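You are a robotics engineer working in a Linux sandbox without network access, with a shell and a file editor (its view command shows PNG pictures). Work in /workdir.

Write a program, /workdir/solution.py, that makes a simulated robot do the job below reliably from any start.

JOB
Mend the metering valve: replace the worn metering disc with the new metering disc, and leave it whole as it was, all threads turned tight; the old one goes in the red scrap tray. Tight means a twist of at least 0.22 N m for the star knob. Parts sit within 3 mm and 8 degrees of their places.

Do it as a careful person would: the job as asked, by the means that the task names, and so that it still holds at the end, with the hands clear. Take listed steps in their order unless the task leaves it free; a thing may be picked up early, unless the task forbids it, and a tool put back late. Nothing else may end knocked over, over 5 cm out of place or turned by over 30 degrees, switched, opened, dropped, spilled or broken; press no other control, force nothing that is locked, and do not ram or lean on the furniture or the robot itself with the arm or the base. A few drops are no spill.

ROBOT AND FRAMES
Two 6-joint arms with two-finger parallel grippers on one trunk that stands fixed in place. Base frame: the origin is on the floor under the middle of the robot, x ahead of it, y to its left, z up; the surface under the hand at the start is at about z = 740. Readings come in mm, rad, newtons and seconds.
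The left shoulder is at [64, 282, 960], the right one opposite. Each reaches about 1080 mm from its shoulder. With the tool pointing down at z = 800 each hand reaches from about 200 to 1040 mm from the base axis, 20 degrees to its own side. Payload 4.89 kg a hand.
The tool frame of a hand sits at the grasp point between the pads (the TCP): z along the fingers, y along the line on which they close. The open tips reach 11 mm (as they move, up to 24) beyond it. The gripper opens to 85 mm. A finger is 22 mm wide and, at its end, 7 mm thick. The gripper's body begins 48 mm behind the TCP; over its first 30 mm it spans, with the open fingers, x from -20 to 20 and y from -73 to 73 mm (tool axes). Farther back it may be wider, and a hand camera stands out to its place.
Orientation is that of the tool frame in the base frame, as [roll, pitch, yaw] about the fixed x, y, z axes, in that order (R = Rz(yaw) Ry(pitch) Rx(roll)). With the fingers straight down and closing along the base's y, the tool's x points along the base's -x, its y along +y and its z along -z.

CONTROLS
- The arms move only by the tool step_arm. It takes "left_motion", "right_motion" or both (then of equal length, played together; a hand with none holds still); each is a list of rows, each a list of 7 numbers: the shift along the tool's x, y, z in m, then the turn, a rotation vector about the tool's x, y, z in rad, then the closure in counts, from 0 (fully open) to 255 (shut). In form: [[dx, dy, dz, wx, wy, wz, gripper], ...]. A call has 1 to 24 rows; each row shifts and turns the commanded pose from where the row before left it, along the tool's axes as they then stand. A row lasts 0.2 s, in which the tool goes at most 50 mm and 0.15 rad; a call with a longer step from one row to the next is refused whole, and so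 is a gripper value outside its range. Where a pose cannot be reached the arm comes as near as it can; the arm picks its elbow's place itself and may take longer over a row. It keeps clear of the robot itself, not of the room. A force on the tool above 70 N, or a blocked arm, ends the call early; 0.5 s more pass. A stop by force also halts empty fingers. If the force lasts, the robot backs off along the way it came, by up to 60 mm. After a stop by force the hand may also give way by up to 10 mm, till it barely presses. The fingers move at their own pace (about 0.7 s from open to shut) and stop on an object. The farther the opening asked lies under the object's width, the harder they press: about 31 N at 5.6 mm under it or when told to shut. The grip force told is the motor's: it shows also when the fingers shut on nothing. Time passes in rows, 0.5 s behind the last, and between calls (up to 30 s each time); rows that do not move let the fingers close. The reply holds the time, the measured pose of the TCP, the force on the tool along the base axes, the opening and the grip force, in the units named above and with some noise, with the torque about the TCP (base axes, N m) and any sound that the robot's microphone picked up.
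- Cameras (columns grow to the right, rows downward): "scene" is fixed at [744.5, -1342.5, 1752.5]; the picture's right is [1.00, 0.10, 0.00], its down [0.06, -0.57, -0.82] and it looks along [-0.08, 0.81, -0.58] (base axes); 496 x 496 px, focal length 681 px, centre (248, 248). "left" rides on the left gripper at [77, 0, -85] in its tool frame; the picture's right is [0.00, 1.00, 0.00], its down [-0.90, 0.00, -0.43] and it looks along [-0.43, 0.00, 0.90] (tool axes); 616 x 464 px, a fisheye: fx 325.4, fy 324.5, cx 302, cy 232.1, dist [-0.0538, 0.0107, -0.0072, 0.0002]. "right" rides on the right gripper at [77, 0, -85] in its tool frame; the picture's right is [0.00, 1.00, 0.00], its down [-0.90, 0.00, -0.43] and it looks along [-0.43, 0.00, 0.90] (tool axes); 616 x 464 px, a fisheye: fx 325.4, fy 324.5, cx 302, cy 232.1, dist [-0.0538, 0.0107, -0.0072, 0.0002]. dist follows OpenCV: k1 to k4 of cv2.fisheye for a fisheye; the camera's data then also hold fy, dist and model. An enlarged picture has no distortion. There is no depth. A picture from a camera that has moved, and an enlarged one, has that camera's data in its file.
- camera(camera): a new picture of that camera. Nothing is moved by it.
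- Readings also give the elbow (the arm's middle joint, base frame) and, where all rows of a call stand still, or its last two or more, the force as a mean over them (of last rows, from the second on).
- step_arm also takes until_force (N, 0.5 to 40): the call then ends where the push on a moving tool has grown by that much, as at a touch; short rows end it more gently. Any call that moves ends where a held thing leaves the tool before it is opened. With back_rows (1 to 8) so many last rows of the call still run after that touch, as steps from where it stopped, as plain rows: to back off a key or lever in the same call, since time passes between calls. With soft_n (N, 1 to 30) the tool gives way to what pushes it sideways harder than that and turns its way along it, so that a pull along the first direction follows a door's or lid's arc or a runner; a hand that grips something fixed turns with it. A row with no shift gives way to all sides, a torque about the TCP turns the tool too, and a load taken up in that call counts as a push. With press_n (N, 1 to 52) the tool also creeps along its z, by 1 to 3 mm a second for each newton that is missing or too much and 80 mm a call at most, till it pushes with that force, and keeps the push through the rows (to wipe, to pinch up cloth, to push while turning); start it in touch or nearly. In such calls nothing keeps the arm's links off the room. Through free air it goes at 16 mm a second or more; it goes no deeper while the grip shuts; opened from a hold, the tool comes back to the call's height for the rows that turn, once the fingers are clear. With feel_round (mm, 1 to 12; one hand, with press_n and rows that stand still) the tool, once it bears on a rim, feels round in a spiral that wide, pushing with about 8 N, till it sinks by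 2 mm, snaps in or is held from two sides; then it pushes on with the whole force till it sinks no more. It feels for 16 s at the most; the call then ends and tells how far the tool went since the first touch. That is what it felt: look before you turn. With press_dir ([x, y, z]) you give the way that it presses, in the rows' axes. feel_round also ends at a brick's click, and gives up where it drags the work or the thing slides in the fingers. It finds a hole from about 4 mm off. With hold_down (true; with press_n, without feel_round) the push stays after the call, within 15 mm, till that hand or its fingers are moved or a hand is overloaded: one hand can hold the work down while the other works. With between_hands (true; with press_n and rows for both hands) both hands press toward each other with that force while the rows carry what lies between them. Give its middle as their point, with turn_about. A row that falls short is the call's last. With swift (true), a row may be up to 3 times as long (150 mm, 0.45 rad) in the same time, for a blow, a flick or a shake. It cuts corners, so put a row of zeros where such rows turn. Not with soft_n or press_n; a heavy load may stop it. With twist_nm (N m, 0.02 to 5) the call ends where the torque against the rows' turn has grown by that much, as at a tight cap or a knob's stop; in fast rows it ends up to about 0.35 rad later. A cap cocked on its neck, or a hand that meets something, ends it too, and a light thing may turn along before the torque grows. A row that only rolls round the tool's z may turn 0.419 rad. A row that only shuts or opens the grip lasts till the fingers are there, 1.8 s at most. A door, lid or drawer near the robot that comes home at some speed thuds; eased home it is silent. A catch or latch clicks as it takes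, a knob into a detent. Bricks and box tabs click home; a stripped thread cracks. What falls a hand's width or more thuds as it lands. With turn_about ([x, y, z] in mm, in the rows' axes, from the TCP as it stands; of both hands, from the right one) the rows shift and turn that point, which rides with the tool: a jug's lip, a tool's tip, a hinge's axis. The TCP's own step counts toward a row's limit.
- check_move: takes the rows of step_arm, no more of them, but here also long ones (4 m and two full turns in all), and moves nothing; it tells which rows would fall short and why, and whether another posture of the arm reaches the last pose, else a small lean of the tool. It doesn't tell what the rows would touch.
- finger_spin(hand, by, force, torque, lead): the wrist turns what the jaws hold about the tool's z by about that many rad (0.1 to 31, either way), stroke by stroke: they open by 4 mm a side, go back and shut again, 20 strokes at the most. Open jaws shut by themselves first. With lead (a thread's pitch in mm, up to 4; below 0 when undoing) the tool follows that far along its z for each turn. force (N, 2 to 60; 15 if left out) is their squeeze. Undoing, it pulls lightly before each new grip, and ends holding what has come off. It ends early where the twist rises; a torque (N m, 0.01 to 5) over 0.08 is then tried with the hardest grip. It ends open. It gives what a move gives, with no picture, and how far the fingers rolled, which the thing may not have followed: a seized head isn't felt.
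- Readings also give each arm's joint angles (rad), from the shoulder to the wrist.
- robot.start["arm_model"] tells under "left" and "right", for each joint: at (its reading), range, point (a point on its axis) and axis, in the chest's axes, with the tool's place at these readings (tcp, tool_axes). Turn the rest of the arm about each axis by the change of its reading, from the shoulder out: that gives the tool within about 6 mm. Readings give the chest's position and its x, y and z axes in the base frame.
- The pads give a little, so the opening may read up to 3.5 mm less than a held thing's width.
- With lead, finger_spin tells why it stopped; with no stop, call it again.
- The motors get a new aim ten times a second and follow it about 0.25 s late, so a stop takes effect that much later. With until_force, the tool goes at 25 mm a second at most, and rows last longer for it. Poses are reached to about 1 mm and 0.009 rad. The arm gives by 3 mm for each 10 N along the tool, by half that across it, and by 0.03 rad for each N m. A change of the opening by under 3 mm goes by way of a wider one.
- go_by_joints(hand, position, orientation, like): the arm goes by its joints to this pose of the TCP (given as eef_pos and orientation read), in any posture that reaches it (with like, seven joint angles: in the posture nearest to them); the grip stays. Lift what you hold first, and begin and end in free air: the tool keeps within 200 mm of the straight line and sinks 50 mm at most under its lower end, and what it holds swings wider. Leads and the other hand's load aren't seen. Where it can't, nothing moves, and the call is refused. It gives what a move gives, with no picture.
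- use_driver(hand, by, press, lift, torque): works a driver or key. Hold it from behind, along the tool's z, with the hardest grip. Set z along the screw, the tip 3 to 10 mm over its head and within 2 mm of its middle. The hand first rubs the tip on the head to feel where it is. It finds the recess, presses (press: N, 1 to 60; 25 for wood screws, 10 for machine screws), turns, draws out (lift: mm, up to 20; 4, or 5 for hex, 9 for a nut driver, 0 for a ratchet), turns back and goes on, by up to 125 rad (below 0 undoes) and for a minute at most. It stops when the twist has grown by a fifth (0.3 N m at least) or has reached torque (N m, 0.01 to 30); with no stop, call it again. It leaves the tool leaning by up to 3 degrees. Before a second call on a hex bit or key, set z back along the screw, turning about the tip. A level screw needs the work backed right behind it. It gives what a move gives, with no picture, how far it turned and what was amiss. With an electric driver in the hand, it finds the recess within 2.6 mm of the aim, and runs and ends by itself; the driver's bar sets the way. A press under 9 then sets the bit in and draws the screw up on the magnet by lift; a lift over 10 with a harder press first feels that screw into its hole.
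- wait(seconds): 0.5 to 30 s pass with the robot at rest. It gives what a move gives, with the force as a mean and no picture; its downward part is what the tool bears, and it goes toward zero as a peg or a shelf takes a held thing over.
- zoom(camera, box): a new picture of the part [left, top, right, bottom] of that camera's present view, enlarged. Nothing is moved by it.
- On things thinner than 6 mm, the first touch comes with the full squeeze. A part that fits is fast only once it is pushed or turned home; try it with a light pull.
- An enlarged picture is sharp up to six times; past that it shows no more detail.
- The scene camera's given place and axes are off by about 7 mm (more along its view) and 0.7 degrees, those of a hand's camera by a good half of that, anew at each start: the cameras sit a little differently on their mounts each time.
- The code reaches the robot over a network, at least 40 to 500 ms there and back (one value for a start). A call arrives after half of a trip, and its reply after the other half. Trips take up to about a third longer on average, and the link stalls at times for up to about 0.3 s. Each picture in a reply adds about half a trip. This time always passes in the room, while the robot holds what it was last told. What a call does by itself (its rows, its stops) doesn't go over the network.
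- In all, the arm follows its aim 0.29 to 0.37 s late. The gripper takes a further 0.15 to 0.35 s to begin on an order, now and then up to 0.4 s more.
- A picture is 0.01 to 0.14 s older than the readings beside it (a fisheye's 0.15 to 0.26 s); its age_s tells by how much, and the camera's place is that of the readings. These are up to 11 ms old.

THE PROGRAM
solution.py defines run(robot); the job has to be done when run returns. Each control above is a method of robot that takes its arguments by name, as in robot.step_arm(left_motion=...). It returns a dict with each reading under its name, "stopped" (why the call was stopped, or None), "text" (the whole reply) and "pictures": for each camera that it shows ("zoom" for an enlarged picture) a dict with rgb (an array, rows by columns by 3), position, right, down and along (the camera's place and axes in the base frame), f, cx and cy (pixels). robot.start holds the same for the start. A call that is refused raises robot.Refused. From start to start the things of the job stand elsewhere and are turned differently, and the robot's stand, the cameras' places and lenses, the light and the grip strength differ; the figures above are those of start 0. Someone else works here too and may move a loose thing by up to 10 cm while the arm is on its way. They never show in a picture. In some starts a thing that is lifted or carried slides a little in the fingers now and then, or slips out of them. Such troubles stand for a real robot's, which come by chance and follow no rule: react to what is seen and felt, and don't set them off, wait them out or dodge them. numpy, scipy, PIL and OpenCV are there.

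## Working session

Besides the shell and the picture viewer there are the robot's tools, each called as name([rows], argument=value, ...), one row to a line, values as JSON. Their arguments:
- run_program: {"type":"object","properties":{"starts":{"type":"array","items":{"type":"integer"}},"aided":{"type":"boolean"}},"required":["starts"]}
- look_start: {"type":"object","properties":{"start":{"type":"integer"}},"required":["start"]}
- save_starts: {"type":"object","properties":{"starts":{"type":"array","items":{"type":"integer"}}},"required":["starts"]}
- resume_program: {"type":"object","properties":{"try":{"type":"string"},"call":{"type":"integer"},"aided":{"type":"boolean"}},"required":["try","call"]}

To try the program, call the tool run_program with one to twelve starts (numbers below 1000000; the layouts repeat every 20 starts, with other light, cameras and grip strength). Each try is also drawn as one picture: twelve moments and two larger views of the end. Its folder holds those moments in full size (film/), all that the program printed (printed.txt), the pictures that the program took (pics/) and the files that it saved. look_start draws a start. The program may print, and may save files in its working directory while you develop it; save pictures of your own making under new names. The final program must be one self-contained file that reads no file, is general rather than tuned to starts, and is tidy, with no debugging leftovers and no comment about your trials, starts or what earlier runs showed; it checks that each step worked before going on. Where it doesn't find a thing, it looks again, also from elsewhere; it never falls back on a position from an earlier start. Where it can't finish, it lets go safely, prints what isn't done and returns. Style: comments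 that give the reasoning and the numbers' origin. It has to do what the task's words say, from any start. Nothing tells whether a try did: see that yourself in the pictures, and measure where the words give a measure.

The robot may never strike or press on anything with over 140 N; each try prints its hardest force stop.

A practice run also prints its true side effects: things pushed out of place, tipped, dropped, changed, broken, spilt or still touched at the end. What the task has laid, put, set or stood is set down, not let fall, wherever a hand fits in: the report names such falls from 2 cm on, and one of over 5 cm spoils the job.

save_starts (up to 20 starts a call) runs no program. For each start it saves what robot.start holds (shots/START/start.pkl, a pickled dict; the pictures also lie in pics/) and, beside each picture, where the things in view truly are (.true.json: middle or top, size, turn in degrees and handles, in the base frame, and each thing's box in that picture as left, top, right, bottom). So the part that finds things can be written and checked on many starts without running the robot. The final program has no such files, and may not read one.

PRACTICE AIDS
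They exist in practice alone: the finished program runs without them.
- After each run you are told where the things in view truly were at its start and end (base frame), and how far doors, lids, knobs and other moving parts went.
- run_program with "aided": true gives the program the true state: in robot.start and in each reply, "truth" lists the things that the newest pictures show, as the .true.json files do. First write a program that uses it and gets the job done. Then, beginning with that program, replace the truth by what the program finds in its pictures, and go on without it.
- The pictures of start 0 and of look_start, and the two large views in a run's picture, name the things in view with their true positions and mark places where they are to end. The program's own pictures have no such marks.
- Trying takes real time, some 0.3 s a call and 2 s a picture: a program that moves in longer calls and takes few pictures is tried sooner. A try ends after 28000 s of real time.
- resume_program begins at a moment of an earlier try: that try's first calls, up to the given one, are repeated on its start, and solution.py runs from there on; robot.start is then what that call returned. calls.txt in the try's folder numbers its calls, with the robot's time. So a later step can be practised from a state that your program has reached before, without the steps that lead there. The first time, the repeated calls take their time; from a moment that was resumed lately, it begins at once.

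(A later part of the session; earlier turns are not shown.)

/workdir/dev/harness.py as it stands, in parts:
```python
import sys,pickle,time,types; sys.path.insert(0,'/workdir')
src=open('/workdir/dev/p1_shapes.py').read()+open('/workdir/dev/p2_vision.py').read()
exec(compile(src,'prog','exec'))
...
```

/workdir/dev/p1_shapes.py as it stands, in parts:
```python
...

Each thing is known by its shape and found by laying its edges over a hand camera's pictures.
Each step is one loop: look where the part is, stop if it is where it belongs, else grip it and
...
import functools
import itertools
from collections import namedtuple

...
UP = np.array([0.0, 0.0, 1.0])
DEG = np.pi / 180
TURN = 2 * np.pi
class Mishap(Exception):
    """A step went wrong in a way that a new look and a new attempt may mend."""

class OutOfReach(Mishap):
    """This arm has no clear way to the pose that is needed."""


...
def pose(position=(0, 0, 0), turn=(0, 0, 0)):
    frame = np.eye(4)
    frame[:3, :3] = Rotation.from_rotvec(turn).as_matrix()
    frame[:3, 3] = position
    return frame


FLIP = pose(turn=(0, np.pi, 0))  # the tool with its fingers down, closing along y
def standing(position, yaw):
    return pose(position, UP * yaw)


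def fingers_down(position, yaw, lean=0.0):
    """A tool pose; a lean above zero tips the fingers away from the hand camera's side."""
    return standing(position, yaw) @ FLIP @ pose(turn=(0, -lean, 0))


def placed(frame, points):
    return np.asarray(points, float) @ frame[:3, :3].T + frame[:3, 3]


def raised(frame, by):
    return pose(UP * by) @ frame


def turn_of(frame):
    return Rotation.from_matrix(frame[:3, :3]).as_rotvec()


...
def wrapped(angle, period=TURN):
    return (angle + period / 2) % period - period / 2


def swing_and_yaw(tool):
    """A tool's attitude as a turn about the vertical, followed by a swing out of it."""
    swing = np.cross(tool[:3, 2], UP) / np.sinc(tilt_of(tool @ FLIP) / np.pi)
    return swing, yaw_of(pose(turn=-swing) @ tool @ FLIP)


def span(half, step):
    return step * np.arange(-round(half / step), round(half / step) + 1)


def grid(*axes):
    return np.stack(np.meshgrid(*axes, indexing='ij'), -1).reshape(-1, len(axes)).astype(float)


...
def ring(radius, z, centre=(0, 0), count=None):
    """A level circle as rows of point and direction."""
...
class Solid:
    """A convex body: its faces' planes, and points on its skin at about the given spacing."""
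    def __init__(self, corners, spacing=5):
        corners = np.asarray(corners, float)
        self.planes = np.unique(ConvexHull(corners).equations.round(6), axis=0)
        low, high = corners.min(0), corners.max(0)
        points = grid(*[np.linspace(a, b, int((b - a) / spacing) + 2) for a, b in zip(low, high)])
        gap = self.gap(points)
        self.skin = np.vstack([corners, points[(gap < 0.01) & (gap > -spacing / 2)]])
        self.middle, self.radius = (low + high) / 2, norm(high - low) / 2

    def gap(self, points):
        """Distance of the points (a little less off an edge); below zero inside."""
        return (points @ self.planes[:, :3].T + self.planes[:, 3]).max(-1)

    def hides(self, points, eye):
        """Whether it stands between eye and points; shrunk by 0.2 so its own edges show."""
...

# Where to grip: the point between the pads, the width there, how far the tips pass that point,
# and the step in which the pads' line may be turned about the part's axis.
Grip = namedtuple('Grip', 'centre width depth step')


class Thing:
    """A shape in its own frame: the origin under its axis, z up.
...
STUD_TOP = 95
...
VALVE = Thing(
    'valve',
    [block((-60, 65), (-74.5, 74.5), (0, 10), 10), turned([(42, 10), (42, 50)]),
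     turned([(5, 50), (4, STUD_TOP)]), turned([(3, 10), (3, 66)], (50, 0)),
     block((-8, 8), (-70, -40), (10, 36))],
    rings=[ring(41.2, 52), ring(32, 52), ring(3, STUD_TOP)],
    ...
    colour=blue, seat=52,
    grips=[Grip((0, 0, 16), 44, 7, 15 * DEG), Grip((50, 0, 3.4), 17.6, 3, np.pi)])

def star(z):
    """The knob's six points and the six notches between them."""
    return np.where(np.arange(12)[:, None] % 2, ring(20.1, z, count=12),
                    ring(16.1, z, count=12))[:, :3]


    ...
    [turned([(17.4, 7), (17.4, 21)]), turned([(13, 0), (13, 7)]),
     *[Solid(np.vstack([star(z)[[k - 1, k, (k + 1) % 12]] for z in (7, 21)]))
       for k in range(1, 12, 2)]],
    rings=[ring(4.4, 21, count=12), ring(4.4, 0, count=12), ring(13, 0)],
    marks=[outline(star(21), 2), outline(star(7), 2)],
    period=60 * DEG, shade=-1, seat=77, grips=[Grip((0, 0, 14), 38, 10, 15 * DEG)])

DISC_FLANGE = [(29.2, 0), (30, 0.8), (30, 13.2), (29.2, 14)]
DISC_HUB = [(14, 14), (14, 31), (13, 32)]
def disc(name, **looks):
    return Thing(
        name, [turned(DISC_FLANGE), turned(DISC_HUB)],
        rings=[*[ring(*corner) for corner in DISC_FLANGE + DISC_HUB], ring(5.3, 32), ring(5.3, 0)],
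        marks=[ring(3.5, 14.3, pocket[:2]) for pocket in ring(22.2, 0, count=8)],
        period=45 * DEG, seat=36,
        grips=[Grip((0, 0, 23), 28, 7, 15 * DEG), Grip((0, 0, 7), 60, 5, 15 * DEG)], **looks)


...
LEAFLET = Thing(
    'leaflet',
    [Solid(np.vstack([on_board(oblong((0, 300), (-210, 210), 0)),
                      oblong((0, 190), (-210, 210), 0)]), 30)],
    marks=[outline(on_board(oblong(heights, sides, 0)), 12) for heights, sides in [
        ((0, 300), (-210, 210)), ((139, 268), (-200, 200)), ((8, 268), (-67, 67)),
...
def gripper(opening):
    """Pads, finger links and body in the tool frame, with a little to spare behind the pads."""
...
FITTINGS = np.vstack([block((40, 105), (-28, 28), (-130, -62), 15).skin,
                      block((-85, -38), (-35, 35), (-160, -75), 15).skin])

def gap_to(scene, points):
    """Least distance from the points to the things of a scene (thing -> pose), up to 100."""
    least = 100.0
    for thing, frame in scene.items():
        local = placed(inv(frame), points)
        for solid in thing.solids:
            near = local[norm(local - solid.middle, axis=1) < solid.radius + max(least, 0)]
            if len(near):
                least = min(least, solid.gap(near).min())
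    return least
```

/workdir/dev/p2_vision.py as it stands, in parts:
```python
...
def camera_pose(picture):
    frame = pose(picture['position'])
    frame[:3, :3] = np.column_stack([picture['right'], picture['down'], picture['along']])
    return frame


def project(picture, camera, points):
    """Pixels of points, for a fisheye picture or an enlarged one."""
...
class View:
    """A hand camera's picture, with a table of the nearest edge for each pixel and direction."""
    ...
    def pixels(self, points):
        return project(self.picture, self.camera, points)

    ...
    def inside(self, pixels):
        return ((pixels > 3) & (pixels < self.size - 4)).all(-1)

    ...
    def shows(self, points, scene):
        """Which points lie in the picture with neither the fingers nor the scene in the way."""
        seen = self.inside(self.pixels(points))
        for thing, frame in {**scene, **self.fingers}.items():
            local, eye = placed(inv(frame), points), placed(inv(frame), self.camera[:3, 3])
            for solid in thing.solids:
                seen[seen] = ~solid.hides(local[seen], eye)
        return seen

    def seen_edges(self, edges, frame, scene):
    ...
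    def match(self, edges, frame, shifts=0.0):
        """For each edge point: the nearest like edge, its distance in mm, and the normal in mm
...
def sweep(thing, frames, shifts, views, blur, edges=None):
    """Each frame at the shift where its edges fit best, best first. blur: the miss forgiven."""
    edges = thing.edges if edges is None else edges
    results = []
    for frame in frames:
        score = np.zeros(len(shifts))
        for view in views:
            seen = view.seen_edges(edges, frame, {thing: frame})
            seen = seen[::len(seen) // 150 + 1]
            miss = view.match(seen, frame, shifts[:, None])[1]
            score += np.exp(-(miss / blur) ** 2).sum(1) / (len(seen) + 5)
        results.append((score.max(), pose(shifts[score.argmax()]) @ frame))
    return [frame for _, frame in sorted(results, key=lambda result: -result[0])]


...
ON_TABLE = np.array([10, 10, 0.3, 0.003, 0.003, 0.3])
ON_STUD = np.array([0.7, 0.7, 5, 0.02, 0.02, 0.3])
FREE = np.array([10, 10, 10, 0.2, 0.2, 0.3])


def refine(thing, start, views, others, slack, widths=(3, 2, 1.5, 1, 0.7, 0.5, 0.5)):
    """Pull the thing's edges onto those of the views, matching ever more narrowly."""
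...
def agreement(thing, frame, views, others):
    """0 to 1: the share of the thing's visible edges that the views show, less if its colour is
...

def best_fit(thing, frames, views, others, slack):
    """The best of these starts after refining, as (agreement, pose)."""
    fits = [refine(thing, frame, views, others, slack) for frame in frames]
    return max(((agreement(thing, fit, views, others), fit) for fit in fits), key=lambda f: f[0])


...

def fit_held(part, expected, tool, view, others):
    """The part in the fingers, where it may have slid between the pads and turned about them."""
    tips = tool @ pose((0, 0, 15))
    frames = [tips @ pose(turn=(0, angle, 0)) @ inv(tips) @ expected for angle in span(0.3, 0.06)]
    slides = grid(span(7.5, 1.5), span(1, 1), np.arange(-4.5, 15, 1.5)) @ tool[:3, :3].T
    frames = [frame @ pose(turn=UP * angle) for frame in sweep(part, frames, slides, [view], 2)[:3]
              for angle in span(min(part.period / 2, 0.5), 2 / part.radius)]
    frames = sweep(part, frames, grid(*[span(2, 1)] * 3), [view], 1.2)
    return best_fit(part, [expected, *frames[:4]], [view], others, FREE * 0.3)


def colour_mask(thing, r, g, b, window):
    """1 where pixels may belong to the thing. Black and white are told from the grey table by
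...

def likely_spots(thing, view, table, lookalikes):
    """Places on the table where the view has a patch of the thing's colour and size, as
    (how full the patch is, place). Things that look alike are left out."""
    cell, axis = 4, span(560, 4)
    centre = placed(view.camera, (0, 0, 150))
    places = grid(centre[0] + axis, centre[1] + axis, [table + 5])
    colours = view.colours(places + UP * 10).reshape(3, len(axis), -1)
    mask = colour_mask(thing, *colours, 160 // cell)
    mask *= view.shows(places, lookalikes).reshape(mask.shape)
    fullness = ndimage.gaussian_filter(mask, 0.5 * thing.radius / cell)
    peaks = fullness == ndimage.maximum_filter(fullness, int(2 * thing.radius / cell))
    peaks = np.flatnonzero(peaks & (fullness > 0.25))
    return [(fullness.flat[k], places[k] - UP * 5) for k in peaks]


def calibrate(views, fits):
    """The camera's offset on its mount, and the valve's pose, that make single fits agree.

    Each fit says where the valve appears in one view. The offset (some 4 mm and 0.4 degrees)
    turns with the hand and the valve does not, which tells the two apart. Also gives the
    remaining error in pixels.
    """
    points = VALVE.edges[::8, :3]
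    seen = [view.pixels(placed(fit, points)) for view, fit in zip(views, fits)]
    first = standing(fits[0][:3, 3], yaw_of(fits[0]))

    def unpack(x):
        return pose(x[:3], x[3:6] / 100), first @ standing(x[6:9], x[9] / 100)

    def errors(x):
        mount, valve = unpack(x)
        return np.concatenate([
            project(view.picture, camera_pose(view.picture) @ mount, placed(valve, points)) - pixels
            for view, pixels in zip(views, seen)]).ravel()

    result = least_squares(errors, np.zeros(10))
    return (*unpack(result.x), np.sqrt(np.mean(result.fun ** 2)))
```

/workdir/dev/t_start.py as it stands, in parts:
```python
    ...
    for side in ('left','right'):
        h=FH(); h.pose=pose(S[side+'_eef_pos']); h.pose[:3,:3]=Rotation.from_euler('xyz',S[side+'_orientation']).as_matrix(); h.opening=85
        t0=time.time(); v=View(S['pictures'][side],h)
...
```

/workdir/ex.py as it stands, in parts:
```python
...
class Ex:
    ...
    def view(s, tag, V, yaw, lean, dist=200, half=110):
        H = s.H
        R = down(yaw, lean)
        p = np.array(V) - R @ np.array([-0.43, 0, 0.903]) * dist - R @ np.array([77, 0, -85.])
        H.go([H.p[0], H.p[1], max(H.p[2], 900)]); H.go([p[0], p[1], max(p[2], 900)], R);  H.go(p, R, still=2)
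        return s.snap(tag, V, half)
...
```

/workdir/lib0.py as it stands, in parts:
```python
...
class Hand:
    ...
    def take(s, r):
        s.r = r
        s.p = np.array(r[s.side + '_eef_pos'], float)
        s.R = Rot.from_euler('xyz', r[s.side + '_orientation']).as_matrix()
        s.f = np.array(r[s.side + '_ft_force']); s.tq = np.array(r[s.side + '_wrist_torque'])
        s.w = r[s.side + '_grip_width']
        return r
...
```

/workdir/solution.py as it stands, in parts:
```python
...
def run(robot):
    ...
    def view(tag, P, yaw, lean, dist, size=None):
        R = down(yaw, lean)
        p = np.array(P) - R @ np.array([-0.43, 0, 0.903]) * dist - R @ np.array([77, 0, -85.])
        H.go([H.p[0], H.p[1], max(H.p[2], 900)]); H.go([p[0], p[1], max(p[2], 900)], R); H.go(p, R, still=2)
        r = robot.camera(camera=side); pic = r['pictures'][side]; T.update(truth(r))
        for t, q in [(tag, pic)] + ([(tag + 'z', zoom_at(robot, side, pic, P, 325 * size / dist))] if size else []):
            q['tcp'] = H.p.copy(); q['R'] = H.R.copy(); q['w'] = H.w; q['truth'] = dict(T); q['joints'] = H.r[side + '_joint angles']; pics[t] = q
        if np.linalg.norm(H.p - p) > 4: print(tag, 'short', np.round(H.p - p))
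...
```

```bash
cd /workdir && df -h . | tail -1 && du -sh runs && ls runs/013_start0 && cat runs/013_start0/calls.txt | head -5 && python - <<'EOF'
import re
p=open('dev/p1_shapes.py').read()
p=p.replace("import itertools\n","import itertools\n")
p=p.replace('''# Where to grip: the point between the pads, the width there, how far the tips pass that point,
# and the step in which the pads' line may be turned about the part's axis.
Grip = namedtuple('Grip', 'centre width depth step')
''','''# Where to grip: the point between the pads, the width there, and the step in which the pads'
# line may be turned about the part's axis. Only a part's first grip fits into the valve.
Grip = namedtuple('Grip', 'centre width step')
''')
p=p.replace("grips=[Grip((0, 0, 16), 44, 7, 15 * DEG), Grip((50, 0, 3.4), 17.6, 3, np.pi)])","grips=[Grip((0, 0, 16), 44, 15 * DEG), Grip((50, 0, 3.4), 17.6, np.pi)])")
p=p.replace('''    return np.where(np.arange(12)[:, None] % 2, ring(20.1, z, count=12),
                    ring(16.1, z, count=12))[:, :3]''','''    return np.where(np.arange(12)[:, None] % 2, ring(16.1, z, count=12),
                    ring(20.1, z, count=12))[:, :3]''')
p=p.replace('''     *[Solid(np.vstack([star(z)[[k - 1, k, (k + 1) % 12]] for z in (7, 21)]))
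       for k in range(1, 12, 2)]],''','''     *[Solid(np.vstack([star(z)[[k - 1, k, k + 1]] for z in (7, 21)])) for k in range(0, 12, 2)]],''')
p=p.replace("grips=[Grip((0, 0, 14), 38, 10, 15 * DEG)])","grips=[Grip((0, 0, 14), 39, 30 * DEG)])")
p=p.replace("grips=[Grip((0, 0, 23), 28, 7, 15 * DEG), Grip((0, 0, 7), 60, 5, 15 * DEG)]","grips=[Grip((0, 0, 23), 28, 15 * DEG), Grip((0, 0, 7), 60, 15 * DEG)]")
p=p.replace('''        self.planes = np.unique(ConvexHull(corners).equations.round(6), axis=0)
''','''        self.corners = corners
        self.planes = np.unique(ConvexHull(corners).equations.round(6), axis=0)
''')
p=p.replace('''DISC_FLANGE = ''','''# The valve as it stands at first; the knob may point any way, so only its round edges count.
CLOSED_VALVE = Thing(
    'valve',
    VALVE.solids + [Solid(solid.corners + UP * part.seat)
                    for part in (COVER, KNOB) for solid in part.solids[:3]],
    marks=[VALVE.edges, COVER.edges + [0, 0, COVER.seat, 0, 0, 0],
           KNOB.rings + [0, 0, KNOB.seat, 0, 0, 0]],
    colour=blue)

DISC_FLANGE = ''',1)
i=p.index('def gap_to')
p=p[:i]+'''def without(scene, thing):
    """A scene is a dict from thing to pose. The valve in it also gives the table's height."""
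    return {other: frame for other, frame in scene.items() if other is not thing}


def gaps(scene, points, limit=100):
    """Each point's distance from the nearest thing, up to limit; below zero inside."""
    least = np.full(len(points), float(limit))
    for thing, frame in scene.items():
        local = placed(inv(frame), points)
        for solid in thing.solids:
            near = norm(local - solid.middle, axis=1) < solid.radius + limit
            least[near] = np.minimum(least[near], solid.gap(local[near]))
    return least


def clearance(scene, points, limit=30):
    """The points' least distance from the things and the table, up to limit."""
    return min(gaps(scene, points, limit).min(), points[:, 2].min() - scene[VALVE][2, 3])


def in_sight(scene, points, eye):
    """Which points no thing hides from the eye."""
    seen = np.ones(len(points), bool)
    for thing, frame in scene.items():
        local, local_eye = placed(inv(frame), points), placed(inv(frame), eye)
        for solid in thing.solids:
            seen[seen] = ~solid.hides(local[seen], local_eye)
    return seen
'''
open('dev/p1_shapes.py','w').write(p)

v=open('dev/p2_vision.py').read()
v=v.replace('''        seen = self.inside(self.pixels(points))
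        for thing, frame in {**scene, **self.fingers}.items():
            local, eye = placed(inv(frame), points), placed(inv(frame), self.camera[:3, 3])
            for solid in thing.solids:
                seen[seen] = ~solid.hides(local[seen], eye)
        return seen
''','''        seen = self.inside(self.pixels(points))
        seen[seen] = in_sight({**scene, **self.fingers}, points[seen], self.camera[:3, 3])
        return seen
''')
i=v.index('def best_fit'); j=v.index('def fit_held')
v=v[:i]+'''def best_fit(thing, frames, views, others, slack, resting=False):
    """The best of these starts after refining. A resting thing neither floats nor sinks in."""
    fits = []
    for frame in frames:
        frame = refine(thing, frame, views, others, slack)
        score = agreement(thing, frame, views, others)
        if resting:
            score /= 1 + (clearance(others, placed(frame, thing.skin)) / 6) ** 4
        fits.append(Fit(score, frame))
    return max(fits, key=lambda fit: fit.score)


def spins(thing, frame, step):
    return [frame @ pose(turn=UP * angle) for angle in np.arange(0, thing.period - 1e-6, step)]


def nudged(frames, half, step):
    return [frame @ pose(turn=UP * angle) for frame in frames for angle in span(half, step)]


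def fit_standing(thing, foot, views, others, reach=32, slack=ON_TABLE):
    """The thing standing upright at the height of foot and within reach of it."""
    step = 4 / thing.radius  # moves the outermost edge by 4 mm
    frames = sweep(thing, spins(thing, pose(foot), 2 * step),
                   grid(span(reach, 4), span(reach, 4), [0]), views, 4)
    frames = sweep(thing, nudged(frames[:4], step, step / 2),
                   grid(span(4, 1), span(4, 1), [0]), views, 1.5)
    return best_fit(thing, frames[:3], views, others, slack)


def fit_on_stud(part, views, others):
    """The part anywhere between its seat and the stud's top."""
    heights = np.arange(-2, STUD_TOP - part.seat, 1.5)
    frames = sweep(part, spins(part, raised(others[VALVE], part.seat), 2 / part.radius),
                   grid([0], [0], heights), views, 1.5)
    return best_fit(part, frames[:4], views, others, ON_STUD)


def fit_lying(part, foot, views, others, reach):
    """The part in any attitude within reach of foot, on the table or on other things."""
    # The height of what it may lie on. Thin things such as the stud cannot carry it.
    cell, levels = 5, np.arange(0, 80, 3)
    axis = span(reach + 70, cell)
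    solid = gaps(others, foot + grid(axis, axis, levels), 0) < -1
    ground = (solid.reshape(len(axis), len(axis), -1) * (levels + 2)).max(2)
    ground = ndimage.grey_opening(ground, 3)
    shifts = grid(span(reach, cell), span(reach, cell))

    def lowered(frame):
        skin = placed(frame, part.skin[::5]) - foot
        cells = ((shifts[:, None] + skin[:, :2] - axis[0]) / cell).round().astype(int)
        return np.column_stack([shifts, (ground[cells[..., 0], cells[..., 1]] - skin[:, 2]).max(1)])

    # First the axis, from the round edges (for the knob: a circle between points and notches).
    rings = np.vstack([part.rings, *([ring(18, 7), ring(18, 21)] if part is KNOB else [])])
    frames = [standing(foot, yaw) @ pose(turn=(0, tilt, 0)) @ pose(-part.middle)
              for tilt in np.linspace(0, np.pi, 13)
              for yaw in np.linspace(0, TURN, 1 + round(23 * np.sin(tilt)), endpoint=False)]
    frames = sweep(part, frames, lowered, views, 3.5, rings)
    near = grid(*[span(3, 1.5)] * 3)
    frames = [sweep(part, spins(part, refine(part, frame, views, others, FREE, (5, 4, 3)),
                                4 / part.radius), near, views, 2)[0] for frame in frames[:12]]
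    return best_fit(part, frames, views, others, FREE, resting=True)


def fit_loose(thing, foot, views, others, reach=32):
    """The thing near foot. The likely poses are tried first, as they are much quicker to try."""
    fit = fit_standing(thing, foot, views, others, reach)
    if not thing.grips:
        return fit
    # Set free, the fit of a knob that lies on its back sinks into the table and is found out.
    fits = [best_fit(thing, [fit.pose], views, others, FREE, resting=True)]
    if norm(foot - others[VALVE][:3, 3]) < reach + 20:
        fits.append(fit_on_stud(thing, views, others))
    if max(fit.score for fit in fits) < SURE:
        fits.append(fit_lying(thing, foot, views, others, reach))
    return max(fits, key=lambda fit: fit.score)


def fit_valve(rough, view, mounted):
    """The valve as one view of a camera that is not yet calibrated shows it."""
    frames = sweep(VALVE, nudged([rough], 0.04, 0.04),
                   grid(span(20, 2), span(20, 2), span(12, 4)), [view], 2.5)
    frames = sweep(VALVE, nudged(frames[:1], 0.02, 0.01),
                   grid(span(2, 0.7), span(2, 0.7), span(4, 1.3)), [view], 1)
    others = {part: frames[0] @ inv(rough) @ frame for part, frame in mounted.items()}
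    return best_fit(VALVE, frames[:2], [view], others, LEVEL)


def fit_leaflet(view, others):
    """The leaflet, which stands somewhere behind the valve and faces the same way."""
    valve = others[VALVE]
    frames = sweep(LEAFLET, nudged([valve @ pose((200, 0, 0))], 36 * DEG, 3 * DEG),
                   grid(span(160, 10), span(260, 10), [0]) @ valve[:3, :3].T, [view], 9)
    frames = sweep(LEAFLET, nudged(frames[:4], 2 * DEG, DEG),
                   grid(span(9, 3), span(9, 3), [0]), [view], 3)
    return best_fit(LEAFLET, frames[:3], [view], others, LEVEL)


'''+v[j:]
v=v.replace('''    frames = [frame @ pose(turn=UP * angle) for frame in sweep(part, frames, slides, [view], 2)[:3]
              for angle in span(min(part.period / 2, 0.5), 2 / part.radius)]
''','''    frames = nudged(sweep(part, frames, slides, [view], 2)[:3], 0.5, 2 / part.radius)
''')
v=v.replace('''    """Each frame at the shift where its edges fit best, best first. blur: the miss forgiven."""
    edges = thing.edges if edges is None else edges
    results = []
    for frame in frames:
        score = np.zeros(len(shifts))
''','''    """Each frame at the shift where its edges fit best, best first.

    shifts: an array, or a function that gives one for a frame; blur: the miss that is forgiven.
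    """
    edges = thing.edges if edges is None else edges
    results = []
    for frame in frames:
        tried = shifts(frame) if callable(shifts) else shifts
        score = np.zeros(len(tried))
''').replace("miss = view.match(seen, frame, shifts[:, None])[1]","miss = view.match(seen, frame, tried[:, None])[1]").replace("pose(shifts[score.argmax()]) @ frame","pose(tried[score.argmax()]) @ frame")
v=v.replace('''FREE = np.array([10, 10, 10, 0.2, 0.2, 0.3])
''','''LEVEL = np.array([10, 10, 10, 0.01, 0.01, 0.3])
FREE = np.array([10, 10, 10, 0.2, 0.2, 0.3])

# A right fit scores 0.9 to 1 (0.65 to 0.9 for large things or from afar), a wrong one under 0.5.
Fit = namedtuple('Fit', 'score pose')
SURE, SEEN = 0.85, 0.55
''')
i=v.index('def likely_spots'); j=v.index('def calibrate')
v=v[:i]+'''def likely_spots(thing, view, centre, lookalikes):
    """Places on the table around centre where the view has a patch of the thing's colour and
    size, likeliest first. Things that look alike are left out."""
    cell, axis = 4, span(460, 4)
    places = centre + grid(axis, axis, [0])
    colours = view.colours(places + UP * 15).reshape(3, len(axis), -1)
    mask = colour_mask(thing, *colours, 160 // cell)
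    mask *= view.shows(places + UP * 5, lookalikes).reshape(mask.shape)
    # A patch counts by how far it stands out from its surroundings; glare spreads wide.
    inner, outer = (ndimage.gaussian_filter(mask, share * thing.radius / cell)
                    for share in (0.5, 1.5))
    patch = inner - outer
    peaks = (patch == ndimage.maximum_filter(patch, int(2 * thing.radius / cell))) & (patch > 0.15)
    return places[peaks.ravel()][np.argsort(-patch[peaks])][:8]


'''+v[j:]
open('dev/p2_vision.py','w').write(v)
EOF
cat > dev/p3_hand.py <<'EOF'


# --------------------------------------------------------------------------------------- moving

OPEN = 85  # the fingers' widest opening
MAX_ROWS = 24

# A part in the fingers: its pose in the tool frame and the grip by which it was taken.
Hold = namedtuple('Hold', 'part pose grip')


def row_between(start, end):
    step = inv(start) @ end
    return [*step[:3, 3] / 1000, *turn_of(step)]


class Hand:
    """One arm with its gripper and camera."""

    def __init__(self, robot, side):
        self.robot, self.side = robot, side
        self.outward = 1 if side == 'left' else -1
        self.asked_opening, self.hold = OPEN, None
        self.read(robot.start)
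        self.lens = robot.start['pictures'][side]
        self.camera = inv(self.pose) @ camera_pose(self.lens)
        self.mount = np.eye(4)  # from the camera's stated pose to its real one

    def read(self, reply):
        def reading(name):
            return np.array(reply[f'{self.side}_{name}'])

        self.pose = pose(reading('eef_pos'),
                         Rotation.from_euler('xyz', reading('orientation')).as_rotvec())
        self.opening, self.roll = float(reading('grip_width')), reading('joint angles')[-1]
        self.torque = reading('wrist_torque')
        self.force = reading('mean force' if f'{self.side}_mean force' in reply else 'ft_force')

    @property
    def load(self):
        """The held part as a scene."""
        return {self.hold.part: self.pose @ self.hold.pose} if self.hold else {}

    def motion(self, rows):
        closure = round(255 * (1 - self.asked_opening / OPEN))
        return {f'{self.side}_motion': [[*map(float, row), closure] for row in rows]}

    def play(self, rows, **guard):
        """Run the rows; True if the guard (until_force or twist_nm) ended them."""
        for first in range(0, len(rows), MAX_ROWS):
            reply = self.robot.step_arm(**self.motion(rows[first:first + MAX_ROWS]), **guard)
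            self.read(reply)
            stopped = reply['stopped']
            if self.hold and (self.opening < self.hold.grip.width / 2
                              or 'left the tool' in (stopped or '')):
                part, self.hold = self.hold.part, None
                raise Slip(f'the {part.name} slipped out of the fingers')
            if stopped and not guard:
                raise Mishap(f'the arm was stopped: {stopped}')
            if stopped:
                return True
        return False

    def pause(self):
        """Stand still, which also gives the force as a mean."""
        self.play([[0] * 6] * 3)

    def set_opening(self, opening):
        self.asked_opening = min(opening, OPEN)
        self.play([[0] * 6] * 2)

    def follow(self, path, step=None, **guard):
        """Go straight from pose to pose, by step mm a row; slower with a part in the fingers."""
        step = step or (25 if self.hold else 45)
        rows = []
        for start, end in zip([self.pose, *path], path):
            leg = inv(start) @ end
            shift, turn = leg[:3, 3], turn_of(leg)
            count = int(max(norm(shift) / step, norm(turn) / 0.14)) + 1
            poses = [pose(share * shift, share * turn) for share in np.linspace(0, 1, count + 1)]
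            rows += map(row_between, poses, poses[1:])
        return self.play(rows, **guard)

    def settle_at(self, goal):
        """Take up the millimetre by which a move may miss."""
        for _ in range(4):
            miss = inv(self.pose) @ goal
            if norm(miss[:3, 3]) < 0.3 and norm(turn_of(miss)) < 0.006:
                return
            self.follow([goal])

    def feel(self, way, force, step=2):
        """Shift by way (base frame) until the push has grown by force; True if it has."""
        return self.follow([pose(way) @ self.pose], step, until_force=force)

    def turn(self, angle, advance, step=0.4, **guard):
        """Roll the wrist, clockwise from above, and go on along the tool meanwhile."""
        count = int(abs(angle) / step) + 1
        return self.play([[0, 0, advance / count / 1000, 0, 0, angle / count]] * count, **guard)

    def twist(self, readings):
        """The torque against a clockwise turn, as a mean: single readings scatter."""
        total = 0
        for _ in range(readings):
            self.play([[0] * 6])
            total -= self.torque @ self.pose[:3, 2]
        return total / readings

    def bearing(self, point):
        """The way the arm points to reach there, from its shoulder at (64, +-282)."""
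        return np.arctan2(point[1] - 282 * self.outward, point[0] - 64)

    def line_to(self, goal):
        """Poses from here to goal. The wrist rolls less than half a turn either way from the
        arm's bearing, so it must take the way round that passes through that bearing."""
        ends = []
        for tool, roll in ((self.pose, self.roll), (goal, 0)):
            swing, yaw = swing_and_yaw(tool)
            near = self.bearing(tool[:3, 3]) - roll
            ends.append([*tool[:3, 3], *swing, near + wrapped(yaw - near)])
        change = np.subtract(*ends)
        count = min(int(max(norm(change[:3]) / 22, norm(change[3:]) / 0.27)) + 2, MAX_ROWS - 4)
        return [pose(x[:3], x[3:6]) @ pose(turn=UP * x[6]) @ FLIP for x in np.linspace(*ends, count)]

    def reaches(self, path):
        rows = map(row_between, [self.pose, *path], path)
        return 'fall short' not in self.robot.check_move(**self.motion(rows))['text']

    def clearance(self, scene, tool, opening):
        """How far the hand at that pose, and the two wrist joints above it, are from the scene."""
        points = placed(tool, np.vstack([gripper(round(opening)).skin, FITTINGS]))
        # The joints are about 130 mm thick; the second lies back and outward from the first.
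        wrist = placed(tool, (0, 0, -242))
        joints = placed(standing(wrist, self.bearing(wrist)), [(0, 0, 0), (-100, 127 * self.outward, 0)])
        return min(clearance(scene, points), clearance(scene, joints, 100) - 65)

    def aimed_at(self, target, distance, yaw, lean):
        """The tool pose that has the target in the middle of the picture."""
        tool = fingers_down((0, 0, 0), yaw, lean)
        return pose(target - placed(tool @ self.camera, (0, 0, distance))) @ tool

    def look(self, target=None, radius=None):
        """A view of all, or an enlarged one of that radius round the target."""
        self.pause()  # a picture may be a quarter of a second old
        if target is None:
            return View(self.robot.camera(camera=self.side)['pictures'][self.side], self)
        camera = self.pose @ self.camera @ self.mount
        half = min(self.lens['f'] * radius / norm(target - camera[:3, 3]), 220)
        size = np.array(np.shape(self.lens['rgb'])[1::-1])
        middle = np.clip(project(self.lens, camera, target), half, size - half)
        box = [int(edge) for edge in (*(middle - half), *(middle + half))]
        return View(self.robot.zoom(camera=self.side, box=box)['pictures']['zoom'], self)
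EOF
python - <<'EOF'
p=open('/workdir/dev/p1_shapes.py').read()
p=p.replace('''class OutOfReach(Mishap):''','''class Slip(Mishap):
    """The held part has left the fingers."""


class OutOfReach(Mishap):''')
open('/workdir/dev/p1_shapes.py','w').write(p)
EOF
grep -rh "Stopped\|stopped" runs/*/printed.txt | sed 's/[0-9.-]\+/N/g' | cut -c1-200 | sort | uniq -c | sort -rn | head -20
```

```text
/dev/vda        252G  1.9G   80G   3% /
418M	runs
calls.txt
film
film.png
pics
pics.pkl
printed.txt
solution.py
1 2.5 s step_arm
2 3.7 s step_arm
3 6.4 s step_arm
4 7.7 s step_arm
5 7.9 s camera
     10 stopped stopped in row N (left hand): the held thing left the tool; the commanded pose is now the measured one
      3 stopped in row N (left hand): the force on the tool changed by as much as was asked; the commanded pose now lies on the row's line, as far along as the tool got rn about the tool's z of: [N, N]
      3 stopped in row N (left hand): the force on the tool changed by as much as was asked; the commanded pose now lies on the row's line, as far along as the tool got
      3 ['fingers rolled: N', 'strokes: N', 'stopped: the twist at the wrist rose to the torque asked for'] N
      2 valve N z N disc [N, N, N] N N rel [ N  N N] w N N ['heard: thud', 'stopped in row N (left hand): the held thing left the tool; the commanded pose is now the measured one']
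      2 upN N z N disc [N, N, N] N N rel [N N N] w N N ['stopped in row N (left hand): the held thing left the tool; the commanded pose is now the measured one']
      2 dict_keys(['stopped', 'text', 't', 'left_eef_pos', 'left_orientation', 'left_ft_force', 'left_wrist_torque', 'left_grip_width', 'left_gripper_force', 'left_joint angles', 'left_elbow', 'right_eef_pos'
      1 valve N z N disc [N, N, N] N N rel [  N  N N] w N N ['stopped in row N (left hand): the held thing left the tool; the commanded pose is now the measured one']
      1 valve N z N disc [N, N, N] N N rel [  N   N N] w N N ['stopped in row N (left hand): the held thing left the tool; the commanded pose is now the measured one']
      1 upN N z N disc [N, N, N] N N rel [  N  N N] w N N ['stopped in row N (left hand): the held thing left the tool; the commanded pose is now the measured one']
      1 upN N z N disc [N, N, N] N N rel [  N   N N] w N N ['stopped in row N (left hand): the held thing left the tool; the commanded pose is now the measured one']
      1 turned t N p [N   N N] rpy [N, N, N] f [ N N  N] tq [ N  N N] w N gf N stop stopped in row N (left hand): the torque grew by the amount asked; the commanded pose is now the measured one
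      1 stopped stopped in row N (left hand): the force on the tool passed its limit at N N (the readings are from after the stop); the commanded pose is now the measured one
      1 ins t N p [N  N N] rpy [N, N, N] f [N N  N] tq [N   N N] w N gf N stop stopped in row N (left hand): the force on the tool changed by as much as was asked; the commanded pose now lies on the row's lin
      1 ins t N p [N  N N] rpy [N, N, N] f [ N  N N] tq [N  N    N] w N gf N stop stopped in row N (left hand): the force on the tool changed by as much as was asked; the commanded pose now lies on the row's 
      1 ins t N p [N  N N ] rpy [N, N, N] f [ N N  N] tq [N  N  N  ] w N gf N stop stopped in row N (left hand): the force on the tool changed by as much as was asked; the commanded pose now lies on the row's
      1 down t N p [N N N] rpy [N, N, N] f [N  N  N] tq [ N N N] w N gf N stop stopped in row N (left hand): the force on the tool changed by as much as was asked; the commanded pose now lies on the row's lin
      1 down t N p [N  N N] rpy [N, N, N] f [N  N N] tq [N N N] w N gf N stop stopped in row N (left hand): the force on the tool changed by as much as was asked; the commanded pose now lies on the row's line
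      1 down N z N disc [N, N, N] N N rel [ N N N] w N N ['stopped in row N (left hand): the held thing left the tool; the commanded pose is now the measured one']
      1 down N z N disc [N, N, N] N N rel [ N  N N] w N N ['heard: thud', 'stops so far: N, the hardest at N N', 'stopped in row N (left hand): the force on the tool passed its limit at N N (the readings are 
```

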